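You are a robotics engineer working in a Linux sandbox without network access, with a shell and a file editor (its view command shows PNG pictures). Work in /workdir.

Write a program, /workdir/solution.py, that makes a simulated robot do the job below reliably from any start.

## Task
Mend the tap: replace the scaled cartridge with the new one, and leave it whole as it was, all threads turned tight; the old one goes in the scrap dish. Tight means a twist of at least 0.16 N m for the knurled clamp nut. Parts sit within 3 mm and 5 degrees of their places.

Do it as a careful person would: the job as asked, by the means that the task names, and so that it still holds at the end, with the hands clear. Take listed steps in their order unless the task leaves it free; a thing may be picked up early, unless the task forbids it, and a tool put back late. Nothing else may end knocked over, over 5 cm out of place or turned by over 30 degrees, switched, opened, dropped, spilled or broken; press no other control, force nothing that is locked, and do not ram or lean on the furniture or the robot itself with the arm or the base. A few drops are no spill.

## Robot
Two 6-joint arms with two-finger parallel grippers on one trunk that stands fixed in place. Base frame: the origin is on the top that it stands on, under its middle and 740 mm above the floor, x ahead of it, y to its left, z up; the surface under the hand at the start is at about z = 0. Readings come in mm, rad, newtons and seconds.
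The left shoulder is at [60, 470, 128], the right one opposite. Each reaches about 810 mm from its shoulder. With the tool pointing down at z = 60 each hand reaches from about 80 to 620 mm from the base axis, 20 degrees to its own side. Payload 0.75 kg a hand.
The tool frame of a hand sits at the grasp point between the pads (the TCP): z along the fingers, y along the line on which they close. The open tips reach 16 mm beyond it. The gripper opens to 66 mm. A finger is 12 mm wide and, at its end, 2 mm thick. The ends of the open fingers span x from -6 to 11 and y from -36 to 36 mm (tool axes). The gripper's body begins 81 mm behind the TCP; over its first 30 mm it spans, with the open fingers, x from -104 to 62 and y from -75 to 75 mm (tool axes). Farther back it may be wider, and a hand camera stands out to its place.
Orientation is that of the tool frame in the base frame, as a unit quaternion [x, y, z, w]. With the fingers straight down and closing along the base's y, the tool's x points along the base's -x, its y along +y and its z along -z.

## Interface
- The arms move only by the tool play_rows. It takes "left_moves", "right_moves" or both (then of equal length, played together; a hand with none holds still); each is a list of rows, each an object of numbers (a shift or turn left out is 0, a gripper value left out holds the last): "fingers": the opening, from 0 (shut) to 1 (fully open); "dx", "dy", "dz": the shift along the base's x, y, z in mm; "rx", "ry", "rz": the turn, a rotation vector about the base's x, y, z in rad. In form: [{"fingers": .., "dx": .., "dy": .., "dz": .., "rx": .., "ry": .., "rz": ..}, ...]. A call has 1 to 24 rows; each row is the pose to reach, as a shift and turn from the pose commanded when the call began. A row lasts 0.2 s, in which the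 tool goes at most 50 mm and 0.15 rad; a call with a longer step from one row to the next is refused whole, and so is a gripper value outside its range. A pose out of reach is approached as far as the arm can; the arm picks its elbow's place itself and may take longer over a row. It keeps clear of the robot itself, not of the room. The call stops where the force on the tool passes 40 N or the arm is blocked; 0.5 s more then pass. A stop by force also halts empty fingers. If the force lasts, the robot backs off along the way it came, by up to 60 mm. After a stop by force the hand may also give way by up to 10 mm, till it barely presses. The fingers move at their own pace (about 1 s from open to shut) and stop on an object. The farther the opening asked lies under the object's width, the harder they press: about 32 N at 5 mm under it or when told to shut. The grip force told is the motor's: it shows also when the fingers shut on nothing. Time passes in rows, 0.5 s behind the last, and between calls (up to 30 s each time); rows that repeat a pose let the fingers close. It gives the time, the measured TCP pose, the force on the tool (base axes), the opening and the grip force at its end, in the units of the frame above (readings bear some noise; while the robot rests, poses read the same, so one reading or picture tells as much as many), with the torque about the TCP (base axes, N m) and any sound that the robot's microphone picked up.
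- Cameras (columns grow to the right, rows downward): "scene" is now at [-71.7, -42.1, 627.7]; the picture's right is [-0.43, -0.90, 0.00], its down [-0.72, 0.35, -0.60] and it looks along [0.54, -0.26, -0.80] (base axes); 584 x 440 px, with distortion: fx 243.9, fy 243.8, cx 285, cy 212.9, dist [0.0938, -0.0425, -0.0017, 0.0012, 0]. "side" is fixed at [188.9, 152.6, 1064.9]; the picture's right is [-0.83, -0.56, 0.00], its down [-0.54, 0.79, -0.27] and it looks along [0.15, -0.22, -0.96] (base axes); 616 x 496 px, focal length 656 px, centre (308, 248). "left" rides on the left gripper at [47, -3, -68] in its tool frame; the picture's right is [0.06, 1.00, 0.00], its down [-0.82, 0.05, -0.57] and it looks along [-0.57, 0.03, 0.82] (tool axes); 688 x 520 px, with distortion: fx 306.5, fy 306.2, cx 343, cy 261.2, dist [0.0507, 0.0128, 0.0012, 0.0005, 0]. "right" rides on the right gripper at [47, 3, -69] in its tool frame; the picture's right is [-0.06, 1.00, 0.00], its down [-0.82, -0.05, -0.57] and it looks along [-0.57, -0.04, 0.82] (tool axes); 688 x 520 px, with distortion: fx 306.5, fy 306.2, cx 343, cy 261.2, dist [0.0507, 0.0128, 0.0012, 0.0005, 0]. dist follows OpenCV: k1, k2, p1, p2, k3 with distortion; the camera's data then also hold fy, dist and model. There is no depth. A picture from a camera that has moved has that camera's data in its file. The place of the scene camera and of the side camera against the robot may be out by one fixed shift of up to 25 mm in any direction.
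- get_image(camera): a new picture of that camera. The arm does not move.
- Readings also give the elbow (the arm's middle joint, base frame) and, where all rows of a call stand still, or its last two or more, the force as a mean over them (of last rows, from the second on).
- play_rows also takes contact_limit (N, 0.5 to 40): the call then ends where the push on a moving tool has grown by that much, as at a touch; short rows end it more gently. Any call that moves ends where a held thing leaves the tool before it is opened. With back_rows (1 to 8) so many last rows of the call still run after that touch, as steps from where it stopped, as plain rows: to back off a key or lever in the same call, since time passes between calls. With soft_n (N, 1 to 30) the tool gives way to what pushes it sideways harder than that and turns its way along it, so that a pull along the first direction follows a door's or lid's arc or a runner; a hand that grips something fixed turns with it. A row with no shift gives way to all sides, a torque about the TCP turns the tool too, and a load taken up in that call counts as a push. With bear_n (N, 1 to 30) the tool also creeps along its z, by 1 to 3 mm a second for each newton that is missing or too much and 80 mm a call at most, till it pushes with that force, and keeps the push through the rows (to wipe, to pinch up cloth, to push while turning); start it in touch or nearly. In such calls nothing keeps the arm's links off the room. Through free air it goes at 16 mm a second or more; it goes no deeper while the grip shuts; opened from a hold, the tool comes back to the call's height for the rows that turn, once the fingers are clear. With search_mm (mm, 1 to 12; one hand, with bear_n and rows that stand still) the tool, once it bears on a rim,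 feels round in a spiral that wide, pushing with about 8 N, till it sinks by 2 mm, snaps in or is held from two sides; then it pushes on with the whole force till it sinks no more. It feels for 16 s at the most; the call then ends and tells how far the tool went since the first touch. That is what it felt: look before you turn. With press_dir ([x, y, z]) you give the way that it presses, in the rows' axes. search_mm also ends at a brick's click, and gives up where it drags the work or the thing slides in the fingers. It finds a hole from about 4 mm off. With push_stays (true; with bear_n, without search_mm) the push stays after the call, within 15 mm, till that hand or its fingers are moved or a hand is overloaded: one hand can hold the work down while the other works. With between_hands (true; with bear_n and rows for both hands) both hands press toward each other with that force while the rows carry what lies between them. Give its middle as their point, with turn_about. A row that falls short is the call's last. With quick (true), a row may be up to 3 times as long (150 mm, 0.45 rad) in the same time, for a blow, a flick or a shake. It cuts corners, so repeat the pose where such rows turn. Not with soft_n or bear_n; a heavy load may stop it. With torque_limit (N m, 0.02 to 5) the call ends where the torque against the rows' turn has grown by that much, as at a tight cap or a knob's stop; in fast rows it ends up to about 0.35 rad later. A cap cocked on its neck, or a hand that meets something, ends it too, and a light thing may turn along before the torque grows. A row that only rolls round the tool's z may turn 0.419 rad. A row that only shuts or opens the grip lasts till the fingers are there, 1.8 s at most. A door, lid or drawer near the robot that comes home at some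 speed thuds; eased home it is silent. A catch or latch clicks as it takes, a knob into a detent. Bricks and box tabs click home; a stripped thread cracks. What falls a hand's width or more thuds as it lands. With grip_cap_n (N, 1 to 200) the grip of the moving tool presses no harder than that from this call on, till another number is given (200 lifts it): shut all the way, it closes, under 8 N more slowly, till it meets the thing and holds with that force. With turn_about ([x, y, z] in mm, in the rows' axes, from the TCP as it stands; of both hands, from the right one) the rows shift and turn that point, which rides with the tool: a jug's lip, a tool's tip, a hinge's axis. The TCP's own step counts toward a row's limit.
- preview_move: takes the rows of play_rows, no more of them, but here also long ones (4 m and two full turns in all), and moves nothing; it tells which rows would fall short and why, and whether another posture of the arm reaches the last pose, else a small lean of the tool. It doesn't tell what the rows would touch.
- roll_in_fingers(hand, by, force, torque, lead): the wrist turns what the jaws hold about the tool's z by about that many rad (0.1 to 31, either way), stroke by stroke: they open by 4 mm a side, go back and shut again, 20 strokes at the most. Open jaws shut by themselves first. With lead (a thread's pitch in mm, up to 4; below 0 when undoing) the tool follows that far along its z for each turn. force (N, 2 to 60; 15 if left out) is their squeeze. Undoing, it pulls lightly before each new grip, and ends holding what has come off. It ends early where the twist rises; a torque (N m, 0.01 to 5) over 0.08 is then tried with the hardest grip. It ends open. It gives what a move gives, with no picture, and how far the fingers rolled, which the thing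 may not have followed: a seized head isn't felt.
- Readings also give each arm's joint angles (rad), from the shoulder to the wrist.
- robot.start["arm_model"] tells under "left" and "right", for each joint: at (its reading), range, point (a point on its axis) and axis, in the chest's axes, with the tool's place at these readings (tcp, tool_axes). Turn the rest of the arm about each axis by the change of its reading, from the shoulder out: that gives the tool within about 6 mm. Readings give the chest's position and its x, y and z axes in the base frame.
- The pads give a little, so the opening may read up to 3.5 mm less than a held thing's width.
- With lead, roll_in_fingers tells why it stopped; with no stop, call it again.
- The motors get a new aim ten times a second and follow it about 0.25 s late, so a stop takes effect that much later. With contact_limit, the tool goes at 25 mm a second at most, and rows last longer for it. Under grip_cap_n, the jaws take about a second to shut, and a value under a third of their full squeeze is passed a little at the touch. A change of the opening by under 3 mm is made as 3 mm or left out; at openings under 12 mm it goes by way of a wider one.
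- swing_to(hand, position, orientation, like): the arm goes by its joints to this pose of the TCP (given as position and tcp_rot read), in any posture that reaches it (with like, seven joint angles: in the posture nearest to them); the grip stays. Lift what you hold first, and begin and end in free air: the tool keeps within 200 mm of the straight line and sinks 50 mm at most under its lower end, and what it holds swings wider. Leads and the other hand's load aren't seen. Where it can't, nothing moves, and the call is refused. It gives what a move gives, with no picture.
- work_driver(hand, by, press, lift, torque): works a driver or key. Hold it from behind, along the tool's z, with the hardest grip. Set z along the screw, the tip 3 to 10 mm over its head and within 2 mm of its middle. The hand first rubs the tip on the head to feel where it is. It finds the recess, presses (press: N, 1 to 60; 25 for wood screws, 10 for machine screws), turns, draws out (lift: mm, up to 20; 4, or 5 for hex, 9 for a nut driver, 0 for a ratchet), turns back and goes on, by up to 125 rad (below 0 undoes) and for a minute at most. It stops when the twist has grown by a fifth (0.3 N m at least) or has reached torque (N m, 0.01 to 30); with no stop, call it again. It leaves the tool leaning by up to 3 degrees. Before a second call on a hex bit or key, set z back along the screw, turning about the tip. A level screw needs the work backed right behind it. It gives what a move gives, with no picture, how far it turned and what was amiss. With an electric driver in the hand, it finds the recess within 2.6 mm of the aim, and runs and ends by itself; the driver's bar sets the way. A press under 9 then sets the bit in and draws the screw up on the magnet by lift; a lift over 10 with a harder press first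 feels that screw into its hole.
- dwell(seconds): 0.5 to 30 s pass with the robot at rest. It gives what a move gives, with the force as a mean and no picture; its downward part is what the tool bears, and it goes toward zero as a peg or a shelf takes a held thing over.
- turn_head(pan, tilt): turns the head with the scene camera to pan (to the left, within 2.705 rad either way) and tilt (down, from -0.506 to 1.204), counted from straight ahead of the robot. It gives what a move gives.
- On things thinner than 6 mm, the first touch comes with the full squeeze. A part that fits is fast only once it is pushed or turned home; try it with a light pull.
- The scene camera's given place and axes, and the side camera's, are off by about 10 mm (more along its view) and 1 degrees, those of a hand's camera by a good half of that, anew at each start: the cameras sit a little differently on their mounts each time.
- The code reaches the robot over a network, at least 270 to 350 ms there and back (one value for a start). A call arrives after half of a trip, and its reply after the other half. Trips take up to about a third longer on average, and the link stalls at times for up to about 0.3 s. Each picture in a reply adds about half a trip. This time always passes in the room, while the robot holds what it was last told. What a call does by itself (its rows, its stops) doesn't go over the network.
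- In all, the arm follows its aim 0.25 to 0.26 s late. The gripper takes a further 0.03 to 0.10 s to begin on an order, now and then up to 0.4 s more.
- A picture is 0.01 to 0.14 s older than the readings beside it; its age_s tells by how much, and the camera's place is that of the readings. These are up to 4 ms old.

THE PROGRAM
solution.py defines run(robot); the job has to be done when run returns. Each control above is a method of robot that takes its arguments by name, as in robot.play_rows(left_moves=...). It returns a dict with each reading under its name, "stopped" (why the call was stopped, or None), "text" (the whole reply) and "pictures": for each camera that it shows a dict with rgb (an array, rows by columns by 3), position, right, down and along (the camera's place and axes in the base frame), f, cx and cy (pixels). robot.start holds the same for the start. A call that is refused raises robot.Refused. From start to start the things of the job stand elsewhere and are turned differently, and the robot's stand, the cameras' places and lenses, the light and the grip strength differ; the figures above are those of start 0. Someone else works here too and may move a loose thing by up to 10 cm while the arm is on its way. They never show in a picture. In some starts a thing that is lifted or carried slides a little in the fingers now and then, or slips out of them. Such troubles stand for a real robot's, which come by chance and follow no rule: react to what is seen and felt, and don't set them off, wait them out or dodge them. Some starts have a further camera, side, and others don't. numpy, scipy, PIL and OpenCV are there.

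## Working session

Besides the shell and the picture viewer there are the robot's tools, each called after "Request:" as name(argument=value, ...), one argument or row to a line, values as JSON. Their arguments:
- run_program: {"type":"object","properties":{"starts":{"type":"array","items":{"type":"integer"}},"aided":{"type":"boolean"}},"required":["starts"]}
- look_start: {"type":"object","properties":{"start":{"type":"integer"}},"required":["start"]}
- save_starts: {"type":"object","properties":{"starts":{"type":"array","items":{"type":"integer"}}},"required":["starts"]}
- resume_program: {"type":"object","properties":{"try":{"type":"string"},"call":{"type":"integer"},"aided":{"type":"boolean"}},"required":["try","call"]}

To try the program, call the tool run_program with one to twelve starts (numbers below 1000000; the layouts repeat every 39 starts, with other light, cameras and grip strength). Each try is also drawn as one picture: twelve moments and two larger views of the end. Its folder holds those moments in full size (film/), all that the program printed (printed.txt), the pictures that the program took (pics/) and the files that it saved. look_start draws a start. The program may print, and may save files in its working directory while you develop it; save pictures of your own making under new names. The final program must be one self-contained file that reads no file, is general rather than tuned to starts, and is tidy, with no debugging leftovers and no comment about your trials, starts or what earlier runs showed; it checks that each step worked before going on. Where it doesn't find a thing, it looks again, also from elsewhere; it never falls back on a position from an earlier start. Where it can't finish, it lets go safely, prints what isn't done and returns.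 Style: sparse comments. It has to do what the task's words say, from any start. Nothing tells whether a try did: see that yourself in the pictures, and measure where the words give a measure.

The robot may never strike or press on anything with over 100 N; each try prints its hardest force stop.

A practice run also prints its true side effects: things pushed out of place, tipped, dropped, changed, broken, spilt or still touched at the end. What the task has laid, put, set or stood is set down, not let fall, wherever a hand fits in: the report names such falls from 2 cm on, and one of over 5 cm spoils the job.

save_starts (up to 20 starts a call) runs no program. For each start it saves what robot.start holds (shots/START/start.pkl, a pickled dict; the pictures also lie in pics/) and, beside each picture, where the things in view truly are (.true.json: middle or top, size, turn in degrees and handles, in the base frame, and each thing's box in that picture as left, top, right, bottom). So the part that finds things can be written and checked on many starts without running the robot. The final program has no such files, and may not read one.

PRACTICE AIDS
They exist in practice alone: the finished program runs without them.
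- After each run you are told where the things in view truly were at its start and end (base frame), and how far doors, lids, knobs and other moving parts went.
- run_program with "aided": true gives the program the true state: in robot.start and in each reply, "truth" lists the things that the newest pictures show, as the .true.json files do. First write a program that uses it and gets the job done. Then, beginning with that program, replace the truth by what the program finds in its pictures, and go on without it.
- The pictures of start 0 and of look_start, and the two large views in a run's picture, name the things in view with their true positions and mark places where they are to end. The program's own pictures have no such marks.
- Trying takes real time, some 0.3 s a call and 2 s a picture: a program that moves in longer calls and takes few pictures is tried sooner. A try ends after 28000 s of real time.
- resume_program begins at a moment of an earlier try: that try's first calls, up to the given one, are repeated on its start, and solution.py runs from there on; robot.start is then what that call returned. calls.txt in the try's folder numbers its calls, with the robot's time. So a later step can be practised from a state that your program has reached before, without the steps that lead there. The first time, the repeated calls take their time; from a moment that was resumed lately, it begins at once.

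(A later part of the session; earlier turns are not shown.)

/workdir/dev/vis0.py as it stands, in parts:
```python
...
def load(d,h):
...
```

```bash
cd /workdir && ls && ls src dev runs && cat src/a_base.py
```

```text
dev
pics
runs
shots
solution.py
src
start0
dev:
D.pkl
an1.py
an2.py
an3.py
an4.py
an5.py
an6.py
base.py
e1.py
kin.py
m.png
m1.png
mont.py
vis0.py
wrap.py

runs:
003_start0
004_start0
005_start0
006_start0
007_start0
008_start0
009_start0
010_start0
011_start0
011_start10
011_start22

src:
a_base.py
import cv2
import numpy as np
from scipy.spatial.transform import Rotation

UP = np.array([0.0, 0.0, 1.0])
FULL_OPEN = 66.0
TIP = 16.0


class Trouble(Exception):
    """A step did not work."""


def turn(axis, angle):
    """Rotation matrices about a base axis (0, 1, 2) for any array of angles."""
    angle = np.asarray(angle, float)
    i, j = (axis + 1) % 3, (axis + 2) % 3
    m = np.zeros(angle.shape + (3, 3))
    m[..., axis, axis] = 1
    m[..., i, i] = m[..., j, j] = np.cos(angle)
    m[..., j, i] = np.sin(angle)
    m[..., i, j] = -m[..., j, i]
    return m


def from_rotvec(v):
    return cv2.Rodrigues(np.asarray(v, float))[0]


def to_rotvec(m):
    return Rotation.from_matrix(m).as_rotvec()


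def norm(v):
    return np.linalg.norm(v, axis=-1)


def unit(v):
    return v / (norm(v)[..., None] + 1e-12)


def wrap(angle):
    return (angle + np.pi) % (2 * np.pi) - np.pi


def frame(position=(0, 0, 0), rotation=np.eye(3)):
    position, rotation = np.asarray(position, float), np.asarray(rotation, float)
    m = np.zeros(np.broadcast_shapes(position.shape[:-1], rotation.shape[:-2]) + (4, 4))
    m[..., :3, :3], m[..., :3, 3], m[..., 3, 3] = rotation, position, 1
    return m


def flat(x, y, yaw, z=0.0):
    return frame((x, y, z), turn(2, yaw))


def shifted(pose, by):
    return frame(pose[..., :3, 3] + by, pose[..., :3, :3])


def nudged(pose, six):
    return pose @ frame(six[:3], from_rotvec(six[3:]))


def apply(pose, points):
    return np.asarray(points, float) @ np.swapaxes(pose[..., :3, :3], -1, -2) + pose[..., None, :3, 3]


def heading(v):
    return np.arctan2(v[..., 1], v[..., 0])


def downward(yaw, tilt=0.0):
    """Tool axes: camera looking towards yaw, fingers leaning that way by tilt."""
    return turn(2, yaw) @ turn(1, np.pi - np.asarray(tilt))


def camera_pose(shot):
    u, _, v = np.linalg.svd(np.array([shot["right"], shot["down"], shot["along"]], float).T)
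    return frame(shot["position"], u @ v)


class Arm:
    """Kinematics and motion of one arm. Joint vectors are true angles: reading + offset."""

    JOINTS = [0, 1, 3, 4, 5, 6]
    # How far a command has to lead a joint before friction lets it move.
    PLAY = np.array([2.6, 9.5, 5.5, 2.6, 2.6, 2.6]) * 1e-3

    def __init__(self, robot, side):
        self.robot, self.side = robot, side
        model = robot.start["arm_model"][side]
        point = np.array(model["point"]) + robot.start["chest position"]
        at = np.array(model["at"])[self.JOINTS]
        self.limits = np.array(model["range"])[self.JOINTS]
        self.sense = np.sign(model["axis"][0][2])
        self.shoulder = point[1]
        upper = point[3] - point[1]
        self.upper = norm(upper)
        self.crook = np.arcsin(upper @ turn(2, self.sense * at[0])[:, 0] / self.upper) - at[1]
        self.fore = norm(point[5] - point[3])
        self.hand = norm(np.array(model["tcp"]) - model["point"][5])
        self.given_mount = np.linalg.inv(self.tool(at)) @ camera_pose(robot.start["pictures"][side])
        self.offset = np.zeros(6)
        self.take(robot.start)
        self.command = self.tool(self.reading)
        self.goal = self.q

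    def links(self, q):
        """Elbow, wrist and tool frame."""
        q = np.moveaxis(np.asarray(q, float), -1, 0)
        base = turn(2, self.sense * q[0])
        elbow = self.shoulder + self.upper * (base @ turn(1, q[1] + self.crook))[..., 2]
        fore = base @ turn(1, q[1] + q[2] - np.pi / 2)
        wrist = elbow + self.fore * fore[..., 0]
        axes = fore @ turn(0, self.sense * q[3]) @ turn(1, q[4]) @ turn(0, self.sense * q[5]) @ turn(1, np.pi / 2)
        return elbow, wrist, frame(wrist + self.hand * axes[..., 2], axes)

    def tool(self, q):
        return self.links(q)[2]

    def joints(self, pose, roll=0.0):
        """Inverse kinematics; a pose out of reach gives a straight elbow."""
        w = pose[..., :3, 3] - self.hand * pose[..., :3, 2] - self.shoulder
        yaw, d = heading(w), norm(w)
        bend = np.arccos(np.clip((d * d - self.upper**2 - self.fore**2) / (2 * self.upper * self.fore), -1, 1))
        lean = np.arccos(w[..., 2] / d) - np.arctan2(self.fore * np.sin(bend), self.upper + self.fore * np.cos(bend))
        fore = turn(2, yaw) @ turn(1, lean + bend - np.pi / 2)
        m = np.swapaxes(fore, -1, -2) @ pose[..., :3, :3] @ turn(1, -np.pi / 2)
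        last = self.sense * np.arctan2(m[..., 0, 1], m[..., 0, 2])
        return np.stack([self.sense * yaw, lean - self.crook, bend + self.crook,
                         self.sense * np.arctan2(m[..., 1, 0], -m[..., 2, 0]),
                         np.arccos(np.clip(m[..., 0, 0], -1, 1)), roll + wrap(last - roll)], -1)

    def spare(self, q):
        """Distance from the joint limits, the straight elbow and the straight wrist."""
        low, high = self.limits.T.copy()
        low[2], low[3], high[3], low[4] = self.crook + 0.15, -1.5, 1.5, 0.3
        return np.minimum(q - self.offset - low, high - q + self.offset).min(-1)

    @property
    def q(self):
        return self.reading + self.offset

    @property
    def pose(self):
        return self.tool(self.q)

    def take(self, reply):
        q = np.array(reply[self.side + "_joint angles"])[self.JOINTS]
        # The position reading is finer than the joint readings.
        here = self.tool(q)[:3, 3]
        jac = (self.tool(q + 1e-4 * np.eye(6))[:, :3, 3] - here).T / 1e-4
        miss = np.array(reply[self.side + "_position"]) - here
        self.reading = q + jac.T @ np.linalg.solve(jac @ jac.T + 150**2 * np.eye(3), miss)
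        self.width = reply[self.side + "_gripper_width"]
        self.squeeze = reply[self.side + "_finger_force"]
        self.force = np.array(reply.get(self.side + "_mean force", reply[self.side + "_wrist_force"]))
        self.moment = np.array(reply[self.side + "_moment"])

    def lead(self):
        return self.joints(self.command, self.reading[5]) - self.reading

    def play(self, commands, fingers=None, **options):
        """Sends commanded tool poses as rows; returns why the call stopped, or None."""
        rows, spin = [], np.zeros(3)
        for pose in commands:
            v = to_rotvec(pose[:3, :3] @ self.command[:3, :3].T)
            spin = min(v, v - 2 * np.pi * unit(v), key=lambda w: norm(w - spin))
            values = np.r_[pose[:3, 3] - self.command[:3, 3], spin]
            rows.append(dict(zip(("dx", "dy", "dz", "rx", "ry", "rz"), map(float, values))))
            if fingers is not None:
                rows[-1]["fingers"] = float(np.clip(fingers / FULL_OPEN, 0, 1))
        before = self.pose[:3, 3]
        reply = self.robot.play_rows(**{self.side + "_moves": rows}, **options)
        self.take(reply)
        stopped = reply["stopped"]
        if not stopped:
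            self.command = commands[-1]
        elif "row's line" in stopped:
            line = np.array([self.command] + list(commands))
            way = unit(line[-1, :3, 3] - line[0, :3, 3])
            gone = (self.pose[:3, 3] - before) @ way
            near = line[np.abs((line[:, :3, 3] - line[0, :3, 3]) @ way - gone).argmin()]
            self.command = shifted(near, way * ((self.tool(self.reading) - near)[:3, 3] @ way))
        else:
            self.command = self.tool(self.reading)
        return stopped

    def follow(self, path, free=True, rest=2, **options):
        """Runs along joint vectors, one a row, leading each joint by its play."""
        side, mark, commands = np.clip(self.lead() / self.PLAY, -1, 1), self.q, []
        for q in path:
            moves = np.abs(q - mark) > 8e-4
            side, mark = np.where(moves, np.sign(q - mark), side), np.where(moves, q, mark)
            commands.append(mark - self.offset + self.PLAY * side)
        commands = list(self.tool(commands + commands[-1:] * rest))
        self.goal = path[-1]
        for i in range(0, len(commands), 20):
            stopped = self.play(commands[i:i + 20], **options)
            if stopped:
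                return stopped
        if free:
            # What is left over in free air shows where the command truly lies.
            error = np.clip(mark - self.q, -0.03, 0.03)
            self.command = self.tool(self.joints(self.command, self.reading[5]) - error)
        return None

    def sweep(self, start, end, step=32.0, spin=0.11):
        """Rows of a straight line in joint space, eased at both ends."""
        poses = self.tool(start + np.linspace(0, 1, 21)[:, None] * (end - start))
        shift = norm(np.diff(poses[:, :3, 3], axis=0)).max()
        angle = norm(to_rotvec(poses[1:, :3, :3] @ np.swapaxes(poses[:-1, :3, :3], 1, 2))).max()
        n = int(np.ceil(20 * max(shift / step, angle / spin, 1e-3)))
        pace = np.r_[0.5, np.ones(n - 1), 0.35, 0.15] if n > 1 else np.ones(1)
        return list(start + (np.cumsum(pace) / pace.sum())[:, None] * (end - start))

    def line(self, pose, step):
        """Rows of a straight line of the tool."""
        here = self.pose
        way, spin = pose[:3, 3] - here[:3, 3], to_rotvec(pose[:3, :3] @ here[:3, :3].T)
        n = max(1, int(np.ceil(max(norm(way) / step, norm(spin) / 0.08))))
        return [self.joints(frame(here[:3, 3] + way * t, from_rotvec(spin * t) @ here[:3, :3]), self.q[5])
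                for t in np.arange(1, n + 1) / n]

    def settle(self, pose, point=(0, 0, 10), across=0.5, height=1.5, tries=6):
        """Corrects in free air till a point of the tool is where the pose has it."""
        point = np.r_[point, 1]
        for _ in range(tries):
            miss = (pose @ point - self.pose @ point)[:3]
            spin = to_rotvec(pose[:3, :3] @ self.pose[:3, :3].T)
            if norm(miss[:2]) < across and abs(miss[2]) < height and norm(spin) < 0.012:
                break
            near = self.tool(self.q + 1e-4 * np.eye(6))
            jac = np.c_[(near @ point - self.pose @ point)[:, :3],
                        to_rotvec(near[:, :3, :3] @ self.pose[:3, :3].T)].T / 1e-4
            weight = 1 / np.array([across, across, height, 0.012, 0.012, 0.012])
            a, b = jac * weight[:, None], np.r_[miss, spin] * weight
            # Small corrections are left to the joints with the least friction.
            use = np.ones(6, bool)
            if abs(miss[2]) < height and norm(miss) < 3 and norm(spin) < 0.012:
                use[1:3] = False
            dq = np.zeros(6)
            dq[use] = np.linalg.lstsq(a[:, use], b, rcond=None)[0]
            if self.follow(self.sweep(self.q, self.q + dq)):
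                break
        return norm((pose @ point - self.pose @ point)[:2])

    def relax(self):
        """Takes the push off: the command goes to where the arm is."""
        self.play([self.tool(self.reading)] * 2)

    def grip(self, opening, force=None):
        options = {"grip_cap_n": force} if force else {}
        self.play([self.command] * 3, fingers=opening, **options)
```

```bash
cd /workdir && cat dev/wrap.py && cat dev/vis0.py && cat dev/base.py && cat dev/mont.py
```

```text
import pickle as _pk, time as _tm, traceback as _tb
class _Rec:
    def __init__(s, robot):
        s._r = robot; s.start = robot.start; s.Refused = robot.Refused; s.log = []; s.t = 0; s.npic = 0; s.truth = {}
        s._tr(robot.start)
    def _tr(s, r):
        for t in r.get('truth', []):
            if 'centre' in t: s.truth[t['name']] = t
    def __getattr__(s, name):
        def f(**k):
            r = getattr(s._r, name)(**k); s._tr(r); s.t = r.get('t', s.t)
            d = dict(r)
            if r.get('pictures'):
                s.npic += 1
                d['pictures'] = {c: {a: (cv2.imencode('.png', b)[1] if a == 'rgb' else b) for a, b in p.items()} for c, p in r['pictures'].items()}
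            s.log.append((name, k, d))
            return r
        return f
_run = run
def run(robot):
    np.set_printoptions(precision=1, suppress=True, linewidth=200)
    global REC
    REC = _Rec(robot); t0 = _tm.time()
    try: _run(REC)
    except Exception: print(_tb.format_exc())
    print('real', round(_tm.time() - t0), 'cpu', round(_tm.process_time()), 'calls', len(REC.log), 'pics', REC.npic)
    _pk.dump((robot.start, REC.log), open('log.pkl', 'wb'))
import sys,pickle,glob; sys.path.insert(0,'/workdir/dev')
import cv2
from kin import *
from scipy.optimize import least_squares
from scipy.ndimage import map_coordinates
np.set_printoptions(precision=2,suppress=True,linewidth=200)
class View:
    def __init__(s,f):
        d=pickle.load(open(f,'rb')); p=d['pic']; s.p=p; s.last=d['last']; s.name=f
        s.rgb=p['rgb'].astype(np.float32); s.c=np.array(p['position'])
        u,_,v=np.linalg.svd(np.array([p['right'],p['down'],p['along']]).T); s.R=u@v
        s.g=cv2.GaussianBlur(s.rgb[...,1]-(s.rgb[...,0]+s.rgb[...,2])/2,(0,0),.8)
        s.l=cv2.GaussianBlur(s.rgb.mean(2),(0,0),.8)
    def proj(s,P,c,R):
        X=(P-c)@R; z=np.maximum(X[:,2],1); x=X[:,0]/z;y=X[:,1]/z; p=s.p
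        k1,k2,p1,p2,k3=p['dist']; r=np.minimum(x*x+y*y,3); a=1+r*(k1+r*(k2+r*k3))
        return np.c_[p['f']*(x*a+2*p1*x*y+p2*(r+2*x*x))+p['cx'],p['fy']*(y*a+p1*(r+2*y*y)+2*p2*x*y)+p['cy']]
def samp(im,uv): return map_coordinates(im,[uv[...,1],uv[...,0]],order=1,mode='nearest')
def rect(pose,x0,x1,w,zt,zb,cam,n,ids=None):
    Q=rot([0,0,pose[2]]);o=np.r_[pose[:2],0];cl=(cam-o)@Q
    t=np.linspace(.04,.96,n);P=[];N=[]
    for a,b,nn in (((x0,-w),(x1,-w),(0,-1)),((x1,-w),(x1,w),(1,0)),((x1,w),(x0,w),(0,1)),((x0,w),(x0,-w),(-1,0))):
        a=np.array(a);b=np.array(b)
        z=zb if (cl[:2]-a)@nn>0 else zt
        P.append(np.c_[a+(b-a)*t[:,None],np.full(n,z)]);N.append(np.tile([*nn,0],(n,1)))
    return np.vstack(P)@Q.T+o,np.vstack(N)@Q.T
def normals(v,P,N,c,R):
    uv=v.proj(P,c,R);T=np.cross([0,0,1],N);t=v.proj(P+T,c,R)-uv;n=np.c_[t[:,1],-t[:,0]];n/=np.linalg.norm(n,axis=1)[:,None]+1e-9
    n*=np.sign(((v.proj(P+N,c,R)-uv)*n).sum(1))[:,None]
    ok=(uv>3).all(1)&(uv<[684,516]).all(1)&(((P-c)@R)[:,2]>30)
    return uv,n,ok
def edges(v,uv,n,sg,L):
    s=np.arange(-L-3,L+3.1,.5);t=np.c_[-n[:,1],n[:,0]]
    pts=uv[:,None]+n[:,None]*s[:,None]
    pr=sum(samp(v.g,pts+t[:,None]*k) for k in (-2,-1,0,1,2))/5*sg[:,None]
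    lu=samp(v.l,pts)
    d=pr[:,6:]-pr[:,:-6];d=d[:,2:-2];ss=s[5:-5]
    i=d[:,1:-1].argmax(1)+1;k=np.arange(len(i));a,b,c=d[k,i-1],d[k,i],d[k,i+1]
    off=ss[i]+.25*np.clip((a-c)/np.minimum(a-2*b+c,-1e-6),-2,2)
    other=np.where(sg>0,lu[k,np.maximum(i-1,0)],lu[k,np.minimum(i+11,lu.shape[1]-1)])
    gl=np.where(sg<0,lu[k,np.maximum(i-1,0)],lu[k,np.minimum(i+11,lu.shape[1]-1)])
    return uv+n*off[:,None],(b>6)&(i>1)&(i<d.shape[1]-2)&(other>np.where(sg>0,.3,.9)*gl)
def world(W,G,cam):
    P,N=rect(W[:3],G[0],G[1],G[2],G[3],8,cam,25);B,M=rect(W[3:6],-340,340,165,8,8,cam,40)
    return np.vstack([P,B]),np.vstack([N,M]),np.r_[np.ones(len(P)),-np.ones(len(B))]
def fitview(v,W,G,c,R,coarse=True):
    if coarse:
        best=(-1e9,)
        P,N,sg=world(W,G,c)
        gs=cv2.GaussianBlur(v.g,(0,0),2)
        for a in np.arange(-.12,.121,.012):
            for b in np.arange(-.12,.121,.012):
                R2=R@rot([a,b,0]);uv,n,ok=normals(v,P[:100],N[:100],c,R2)
                sc=np.clip(samp(gs,uv+4*n)-samp(gs,uv-4*n),-15,15)[ok].sum()
                if sc>best[0]: best=(sc,R2)
        R=best[1]
    for L in (20,14,9,5,3,3):
        P,N,sg=world(W,G,c);uv,n,ok=normals(v,P,N,c,R);m,g=edges(v,uv,n,sg,L);ok&=g
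        f=lambda x:np.r_[((v.proj(P[ok],c+x[:3],R@rot(x[3:]/300))-m[ok])*n[ok]).sum(1),x*.02]
        r=least_squares(f,np.zeros(6),loss='cauchy',f_scale=max(.5,L/6));c=c+r.x[:3];R=R@rot(r.x[3:]/300)
    good=np.abs(r.fun[:-6])<1.5;ok[ok]=good
    v.obs=(ok,m[ok],n[ok]);v.fit=(c,R);v.rms=np.sqrt((r.fun[:-6][good]**2).mean())
def load(d,h):
    st,L=pickle.load(open(d+'/log.pkl','rb'))
    T={t['name']:t for t in st['truth'] if 'centre' in t}
    for _,_,r in L:
        for t in r.get('truth',[]):
            if 'centre' in t: T.setdefault(t['name'],t)
    W=np.r_[T['chrome shroud']['centre'][:2],np.radians(T['chrome shroud']['yaw']+180),T['green work board']['centre'][:2],np.radians(T['green work board']['yaw'])]
    return st,W,[View(f) for f in sorted(glob.glob(f'{d}/{h}[0-9]*.pkl'))]
import numpy as np, cv2, pickle
from scipy.spatial.transform import Rotation as Rot
DOWN=np.diag([-1.,1.,-1.])
def rz(a): return Rot.from_rotvec([0,0,a]).as_matrix()
def ry(a): return Rot.from_rotvec([0,a,0]).as_matrix()
def rx(a): return Rot.from_rotvec([a,0,0]).as_matrix()
def rv(R): return Rot.from_matrix(R).as_rotvec()
class X:
    def __init__(s,robot):
        s.r=robot; s.last=robot.start; s.n=0
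    def pos(s,h): return np.array(s.last[h+'_position'],float)
    def rot(s,h): return Rot.from_quat(s.last[h+'_tcp_rot']).as_matrix()
    def call(s,name,show=False,**k):
        r=getattr(s.r,name)(**k)
        if 'left_position' in r: s.last=r
        if show: print('>>',name,{a:b for a,b in k.items() if 'moves' not in a},'\n',r['text'], list(r.get('pictures',{})))
        return r
    def st(s,h,tag=''):
        r=s.last
        print(tag,'t',r['t'],'p',r[h+'_position'],'rot',np.round(np.degrees(rv(s.rot(h)@DOWN.T)),1),'F',r[h+'_wrist_force'],'M',r[h+'_moment'],'w',r[h+'_gripper_width'],r[h+'_finger_force'],'stop',r['stopped'])
    def rel(s,h,d=(0,0,0),w=(0,0,0),step=35,astep=.12,fingers=None,hold=0,show=False,**k):
        d=np.array(d,float);w=np.array(w,float)
        n=max(1,int(np.ceil(max(np.linalg.norm(d)/step,np.linalg.norm(w)/astep))))
        done=0
        while done<n:
            m=min(n-done,24-hold)
            rows=[]
            for i in list(range(1,m+1))+[m]*hold:
                a=d*i/n;b=w*i/n
                row=dict(dx=a[0],dy=a[1],dz=a[2],rx=b[0],ry=b[1],rz=b[2])
                if fingers is not None: row['fingers']=fingers
                rows.append({q:float(v) for q,v in row.items()})
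            r=s.call('play_rows',show,**{h+'_moves':rows},**k)
            done+=m
            if r['stopped']: break
        return r
    def go(s,h,p,R=None,fix=0,**k):
        for i in range(1+fix):
            r=s.rel(h,np.array(p)-s.pos(h),rv(R@s.rot(h).T) if R is not None else (0,0,0),**k)
        return r
    def snap(s,cam,name):
        r=s.r.get_image(camera=cam)
        p=r['pictures'][cam]
        d={k:v for k,v in r.items() if k!='pictures'}
        d['pic']=p; d['last']={k:v for k,v in s.last.items() if k!='pictures'}
        pickle.dump(d,open(name+'.pkl','wb'))
        cv2.imwrite(name+'.png',p['rgb'][...,::-1])
        return p
def truth(r,name):
    return [t for t in r['truth'] if t['name']==name and 'centre' in t][0]
def pose(yaw,tilt=0): return rz(yaw)@ry(-tilt)@DOWN
SKIP=('dish','board','tub','peg','pyjama','leaflet')
def tr(r):
    for t in r.get('truth',[]):
        if not any(k in t['name'] for k in SKIP): print('     T',t['name'],t['centre'],t['size'],t['yaw'],t['tilt'],t['foot_top_z'])
LOG=[]
_call=X.call
def _logged(s,name,show=False,**k):
    r=_call(s,name,show,**k)
    LOG.append((name,k,{a:b for a,b in r.items() if a not in('pictures','text')}))
    return r
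X.call=_logged
def dump(robot): pickle.dump((robot.start,LOG),open('log.pkl','wb'))
import sys,cv2,numpy as np
# usage: mont.py cols scale [crop x0,y0,x1,y1|-] files...
cols=int(sys.argv[1]);sc=float(sys.argv[2]);crop=sys.argv[3];fs=sys.argv[4:]
ims=[]
for f in fs:
    im=cv2.imread(f)
    if crop!='-':
        a,b,c,d=map(int,crop.split(','));im=im[b:d,a:c]
    im=cv2.resize(im,None,fx=sc,fy=sc,interpolation=cv2.INTER_CUBIC if sc>1 else cv2.INTER_AREA)
    cv2.putText(im,f.split('/')[-1][:-4],(3,14),0,.5,(0,255,255),1)
    ims.append(im)
H=max(i.shape[0] for i in ims);W=max(i.shape[1] for i in ims)
ims=[cv2.copyMakeBorder(i,0,H-i.shape[0],0,W-i.shape[1],0) for i in ims]
while len(ims)%cols: ims.append(ims[0]*0)
cv2.imwrite('/workdir/dev/m.png',np.vstack([np.hstack(ims[i:i+cols]) for i in range(0,len(ims),cols)]))
```

```bash
cd /workdir && ls runs/006_start0 runs/007_start0 runs/011_start0 shots/5 && python3 dev/mont.py 2 1 - start0/pics/000_scene.png start0/pics/000_right.png start0/pics/000_left.png start0/pics/000_side.png
```

```text
runs/006_start0:
a_L.pkl
a_L.png
a_R.pkl
a_R.png
b_L.pkl
b_L.png
b_R.pkl
b_R.png
c_R.pkl
c_R.png
calls.txt
d_R.pkl
d_R.png
e_L.pkl
e_L.png
e_R.pkl
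e_R.png
f_L.pkl
f_L.png
f_R.pkl
f_R.png
film
film.png
g_L.pkl
g_L.png
g_R.pkl
g_R.png
pics
printed.txt
solution.py

runs/007_start0:
a_L.pkl
a_L.png
a_R.pkl
a_R.png
b_L.pkl
b_L.png
b_R.pkl
b_R.png
c_L.pkl
c_L.png
c_R.pkl
c_R.png
calls.txt
d_L.pkl
d_L.png
d_R.pkl
d_R.png
e_L.pkl
e_L.png
e_R.pkl
e_R.png
f_L.pkl
f_L.png
f_R.pkl
f_R.png
film
film.png
pics
printed.txt
ring2_R.pkl
ring2_R.png
ring_R.pkl
ring_R.png
sh2_R.pkl
sh2_R.png
sh_R.pkl
sh_R.png
solution.py

runs/011_start0:
Fright0.pkl
Fright0.png
Fright10.pkl
Fright10.png
Fright3.pkl
Fright3.png
Fright6.pkl
Fright6.png
calls.txt
film
film.png
left00.pkl
left00.png
left00_fit.png
left01.pkl
left01.png
left01_fit.png
left02.pkl
left02.png
left02_fit.png
left03.pkl
left03.png
left03_fit.png
left04.pkl
left04.png
left04_fit.png
left05.pkl
left05.png
left05_fit.png
left06.pkl
left06.png
left06_fit.png
left07.pkl
left07.png
left07_fit.png
left08.pkl
left08.png
left08_fit.png
left09.pkl
left09.png
left09_fit.png
left10.pkl
left10.png
left10_fit.png
left11.pkl
left11.png
left11_fit.png
log.pkl
pics
printed.txt
right00.pkl
right00.png
right00_fit.png
right01.pkl
right01.png
right01_fit.png
right02.pkl
right02.png
right02_fit.png
right03.pkl
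right03.png
right03_fit.png
right04.pkl
right04.png
right04_fit.png
right05.pkl
right05.png
right05_fit.png
right06.pkl
right06.png
right06_fit.png
right07.pkl
right07.png
right07_fit.png
right08.pkl
right08.png
right08_fit.png
right09.pkl
right09.png
right09_fit.png
right10.pkl
right10.png
right10_fit.png
right11.pkl
right11.png
right11_fit.png
right12.pkl
right12.png
right12_fit.png
right13.pkl
right13.png
right13_fit.png
right14.pkl
right14.png
right14_fit.png
solution.py

shots/5:
pics
start.pkl
```

View /workdir/dev/m.png

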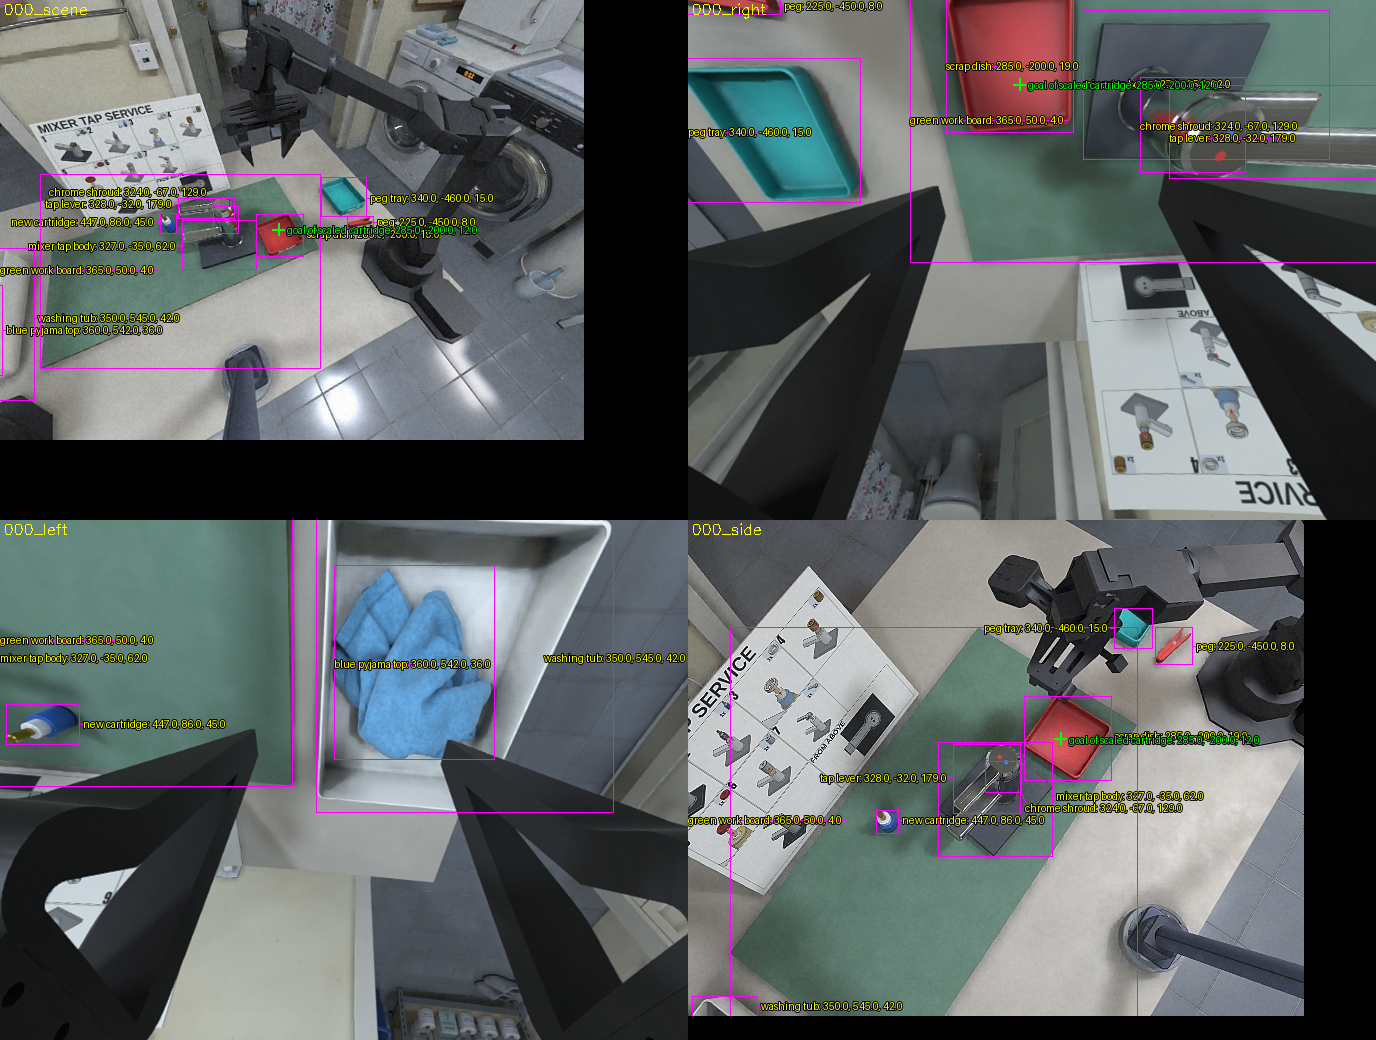

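```bash
cd /workdir && python3 dev/mont.py 3 0.7 - runs/007_start0/{a_R,b_R,c_R,d_R,e_R,f_R,ring_R,ring2_R,sh_R,sh2_R,a_L,d_L}.png
```

```text
(no output)
```

View /workdir/dev/m.png

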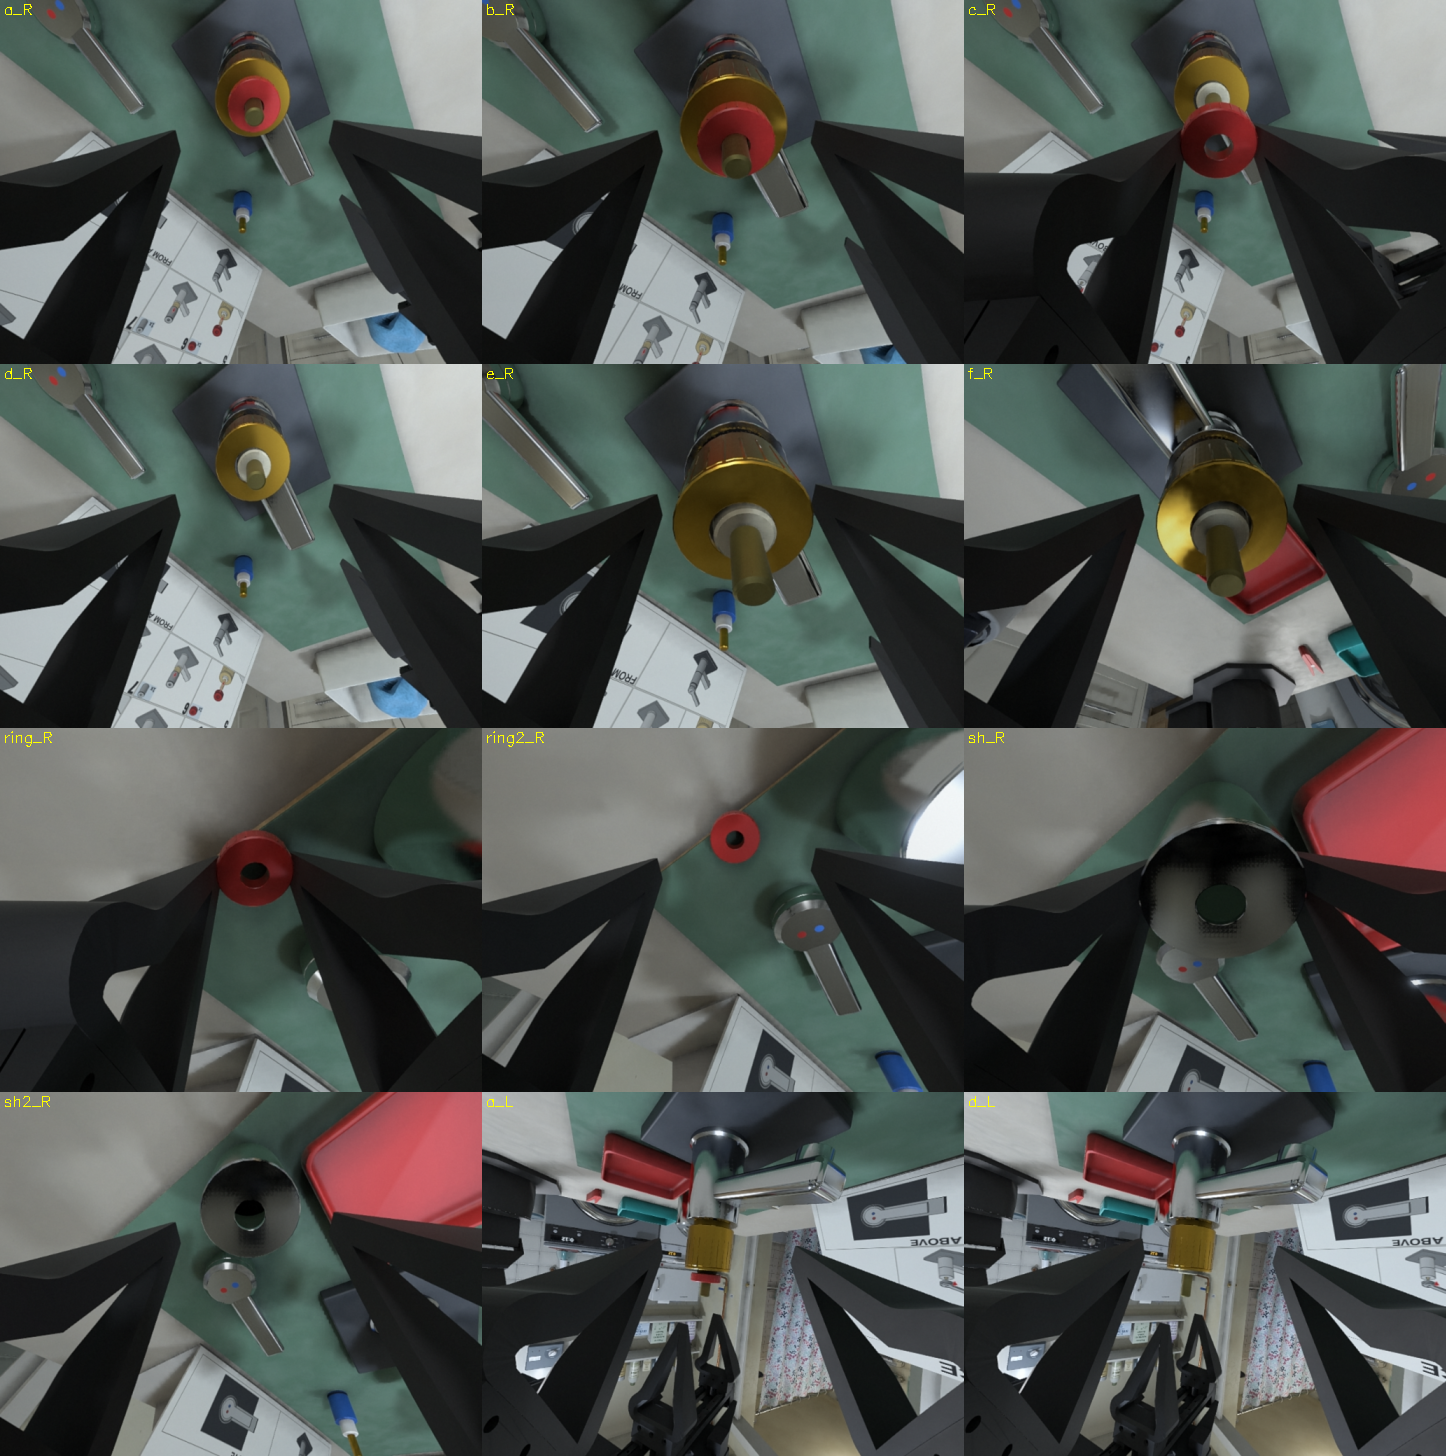

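```bash
cd /workdir && cat > dev/tab.py <<'E'
import pickle,json,glob,numpy as np
def truth(n):
    T={}
    for f in glob.glob(f'/workdir/shots/{n}/pics/*.true.json'):
        d=json.load(open(f)); d=d if isinstance(d,list) else d.get('things',d.get('truth'))
        for t in d:
            if 'centre' in t: T[t['name']]=t
    return T
if __name__=='__main__':
  for n in range(39):
    T=truth(n); s=''
    for k in('chrome shroud','new cartridge','scrap dish'):
        p=np.array(T[k]['centre'][:2]); s+=f' | {p[0]:4.0f},{p[1]:5.0f} L{np.hypot(*(p-[60,470])):4.0f} R{np.hypot(*(p-[60,-470])):4.0f}'
    b=T['green work board']
    print(f'{n:2d}',s,'| yaw',round(T['chrome shroud']['yaw']+180),'board',b['centre'][:2],b['yaw'],'leaf',T['leaflet']['centre'][:2],T['leaflet']['yaw'])
E
python3 dev/tab.py; grep -h real runs/011*/printed.txt; tail -3 runs/011_start0/calls.txt
```

```text
67 174.9 s get_image
68 176.8 s play_rows
69 182.2 s play_rowsTraceback (most recent call last):
  File "/workdir/dev/tab.py", line 15, in <module>
    print(f'{n:2d}',s,'| yaw',round(T['chrome shroud']['yaw']+180),'board',b['centre'][:2],b['yaw'],'leaf',T['leaflet']['centre'][:2],T['leaflet']['yaw'])
                                                                                                           ~^^^^^^^^^^^
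KeyError: 'leaflet'
```

```bash
cd /workdir && python3 dev/mont.py 2 1 - runs/011_start0/Fright{0,3,6,10}.png; cat dev/an6.py; cat dev/e1.py
```

```text
from vis0 import *
M={('runs/011_start0','right'):([-5.92,-5.8,-2.71],[-0.4,0.15,0.04]),('runs/011_start0','left'):([11.54,-2.6,-11.37],[-0.26,0.19,-0.03]),
('runs/011_start22','right'):([0.67,3.51,-13.],[-0.31,-0.11,-0.29]),('runs/011_start10','right'):([-3.43,-0.18,5.07],[-0.24,-0.4,-0.38])}
for (d,h),(mt,mr) in M.items():
    st,W,V=load(d,h);C=Chain(st,h)
    mx=np.percentile([v.rgb.mean(2) for v in V],75,axis=0)
    mask=(mx<62).astype(np.uint8)
    p0,R0=C.fk(np.array(V[0].last[h+'_joint angles'])[J6])[:2];v=V[0]
    c=(v.c-p0)@R0+mt;Q=R0.T@v.R@rot(np.radians(mr))
    K=np.array([[v.p['f'],0,v.p['cx']],[0,v.p['fy'],v.p['cy']],[0,0,1]])
    print(d,h,'cam',c,'w',v.last[h+'_gripper_width'])
    cs=sorted(cv2.findContours(mask,cv2.RETR_EXTERNAL,cv2.CHAIN_APPROX_NONE)[0],key=cv2.contourArea)[-2:]
    for k in cs:
        a=cv2.approxPolyDP(k,1.5,True)[:,0].astype(float)
        a=a[(a[:,0]>100)&(a[:,0]<640)&(a[:,1]<519)]
        r=np.c_[cv2.undistortPoints(a[:,None],K,v.p['dist'])[:,0],np.ones(len(a))]@Q.T
        s=np.sign(r[0,1])
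        for u,ray in zip(a,r):
            if u[1]<260 and abs(u[0]-360)<170: print('   ',u,'y=33:',c+ray*(s*33-c[1])/ray[1],' z=16:',c+ray*(16-c[2])/ray[2])
    if h=='left': cv2.imwrite('dev/m.png',mx)
def run(robot):
    x=X(robot)
    T=truth(robot.start,'chrome shroud'); A=np.array(T['centre'],float)*[1,1,0]
    rng=np.random.default_rng(int(A[0]))
    Z=np.array([0,0,1.])
    def jq(h): return np.array(x.last[h+'_joint angles'])[J6]
    def jmove(h,C,qt):
        q0=jq(h); n=int(np.ceil(np.abs((qt-q0)/[.06,.06,.06,.06,.06,.09]).max()))+1
        qs=[q0+(qt-q0)*i/n for i in range(n+1)]
        for a in range(0,n,21):
            p0,R0,_,_=C.fk(qs[a]); rows=[]
            for q in qs[a+1:a+22]+([qt]*3 if a+21>=n else []):
                p,R,_,_=C.fk(q); rows.append(dict(zip(('dx','dy','dz','rx','ry','rz'),map(float,np.r_[p-p0,rv(R@R0.T)]))))
            r=x.call('play_rows',**{h+'_moves':rows})
            if r['stopped']: print(r['stopped'])
    hs=sorted(['left','right'],key=lambda h:abs(A[1]-(470 if h=='left' else -470)))
    Cs={h:Chain(robot.start,h) for h in hs}
    def home(h):
        s=1 if h=='left' else -1
        jmove(h,Cs[h],Cs[h].ik(np.array([300,470*s,320.]),DOWN,jq(h)))
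    home(hs[1])
    for h in hs:
        C=Cs[h];S=np.array([60,470 if h=='left' else -470,0.]);hd=np.arctan2(*(A-S)[1::-1])
        k=0
        for it in range(20000):
            if k>=(26 if h==hs[0] else 12): break
            yaw=hd+rng.uniform(-2.2,2.2); tl=rng.uniform(0,.6); td=hd+rng.normal()*.6
            R=rz(td)@ry(-tl)@rz(yaw-td)@DOWN
            view=R@Rot.from_rotvec([rng.uniform(-.25,.25),-.6-rng.uniform(0.15,.45),0]).as_matrix()@Z
            if view[2]>-.5: continue
            c=A+Z*20-view*rng.uniform(190,360); p=c-R@[47,0,-68]
            q=C.ik(p,R,np.array([jq(h)[0],.2,1.2,0,1.6,0]))
            if np.linalg.norm(C.fk(q)[0]-p)>1 or q[2]<.5 or q[4]<.5 or (q<C.lim[:,0]+.15).any() or (q>C.lim[:,1]-.15).any() or abs(q[3])>1.2: continue
            ok=True
            for u in np.linspace(0,1,12):
                P,Q,_,_=C.fk(jq(h)+(q-jq(h))*u)
                for pt in ([0,0,16],[0,40,0],[0,-40,0],[-104,75,-85],[-104,-75,-85],[62,75,-85],[62,-75,-85],[60,0,-55],[0,60,-40],[0,-60,-40]):
                    w=P+Q@pt
                    if w[2]<110 or w[0]>500 or w[0]<130 or (w[2]<225 and np.linalg.norm((w-A)[:2])<150): ok=False
            if not ok: continue
            jmove(h,C,q); x.snap(h,f'{h}{k:02d}'); k+=1
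        print(h,k,it)
        x.rel(h,[0,0,max(0,260-x.pos(h)[2])])
        if h==hs[0]:
            for f in (0,.3,.6,1):
                x.rel(h,fingers=f,hold=3); x.snap(h,f'F{h}{int(f*10)}')
        home(h)
    dump(robot)
```

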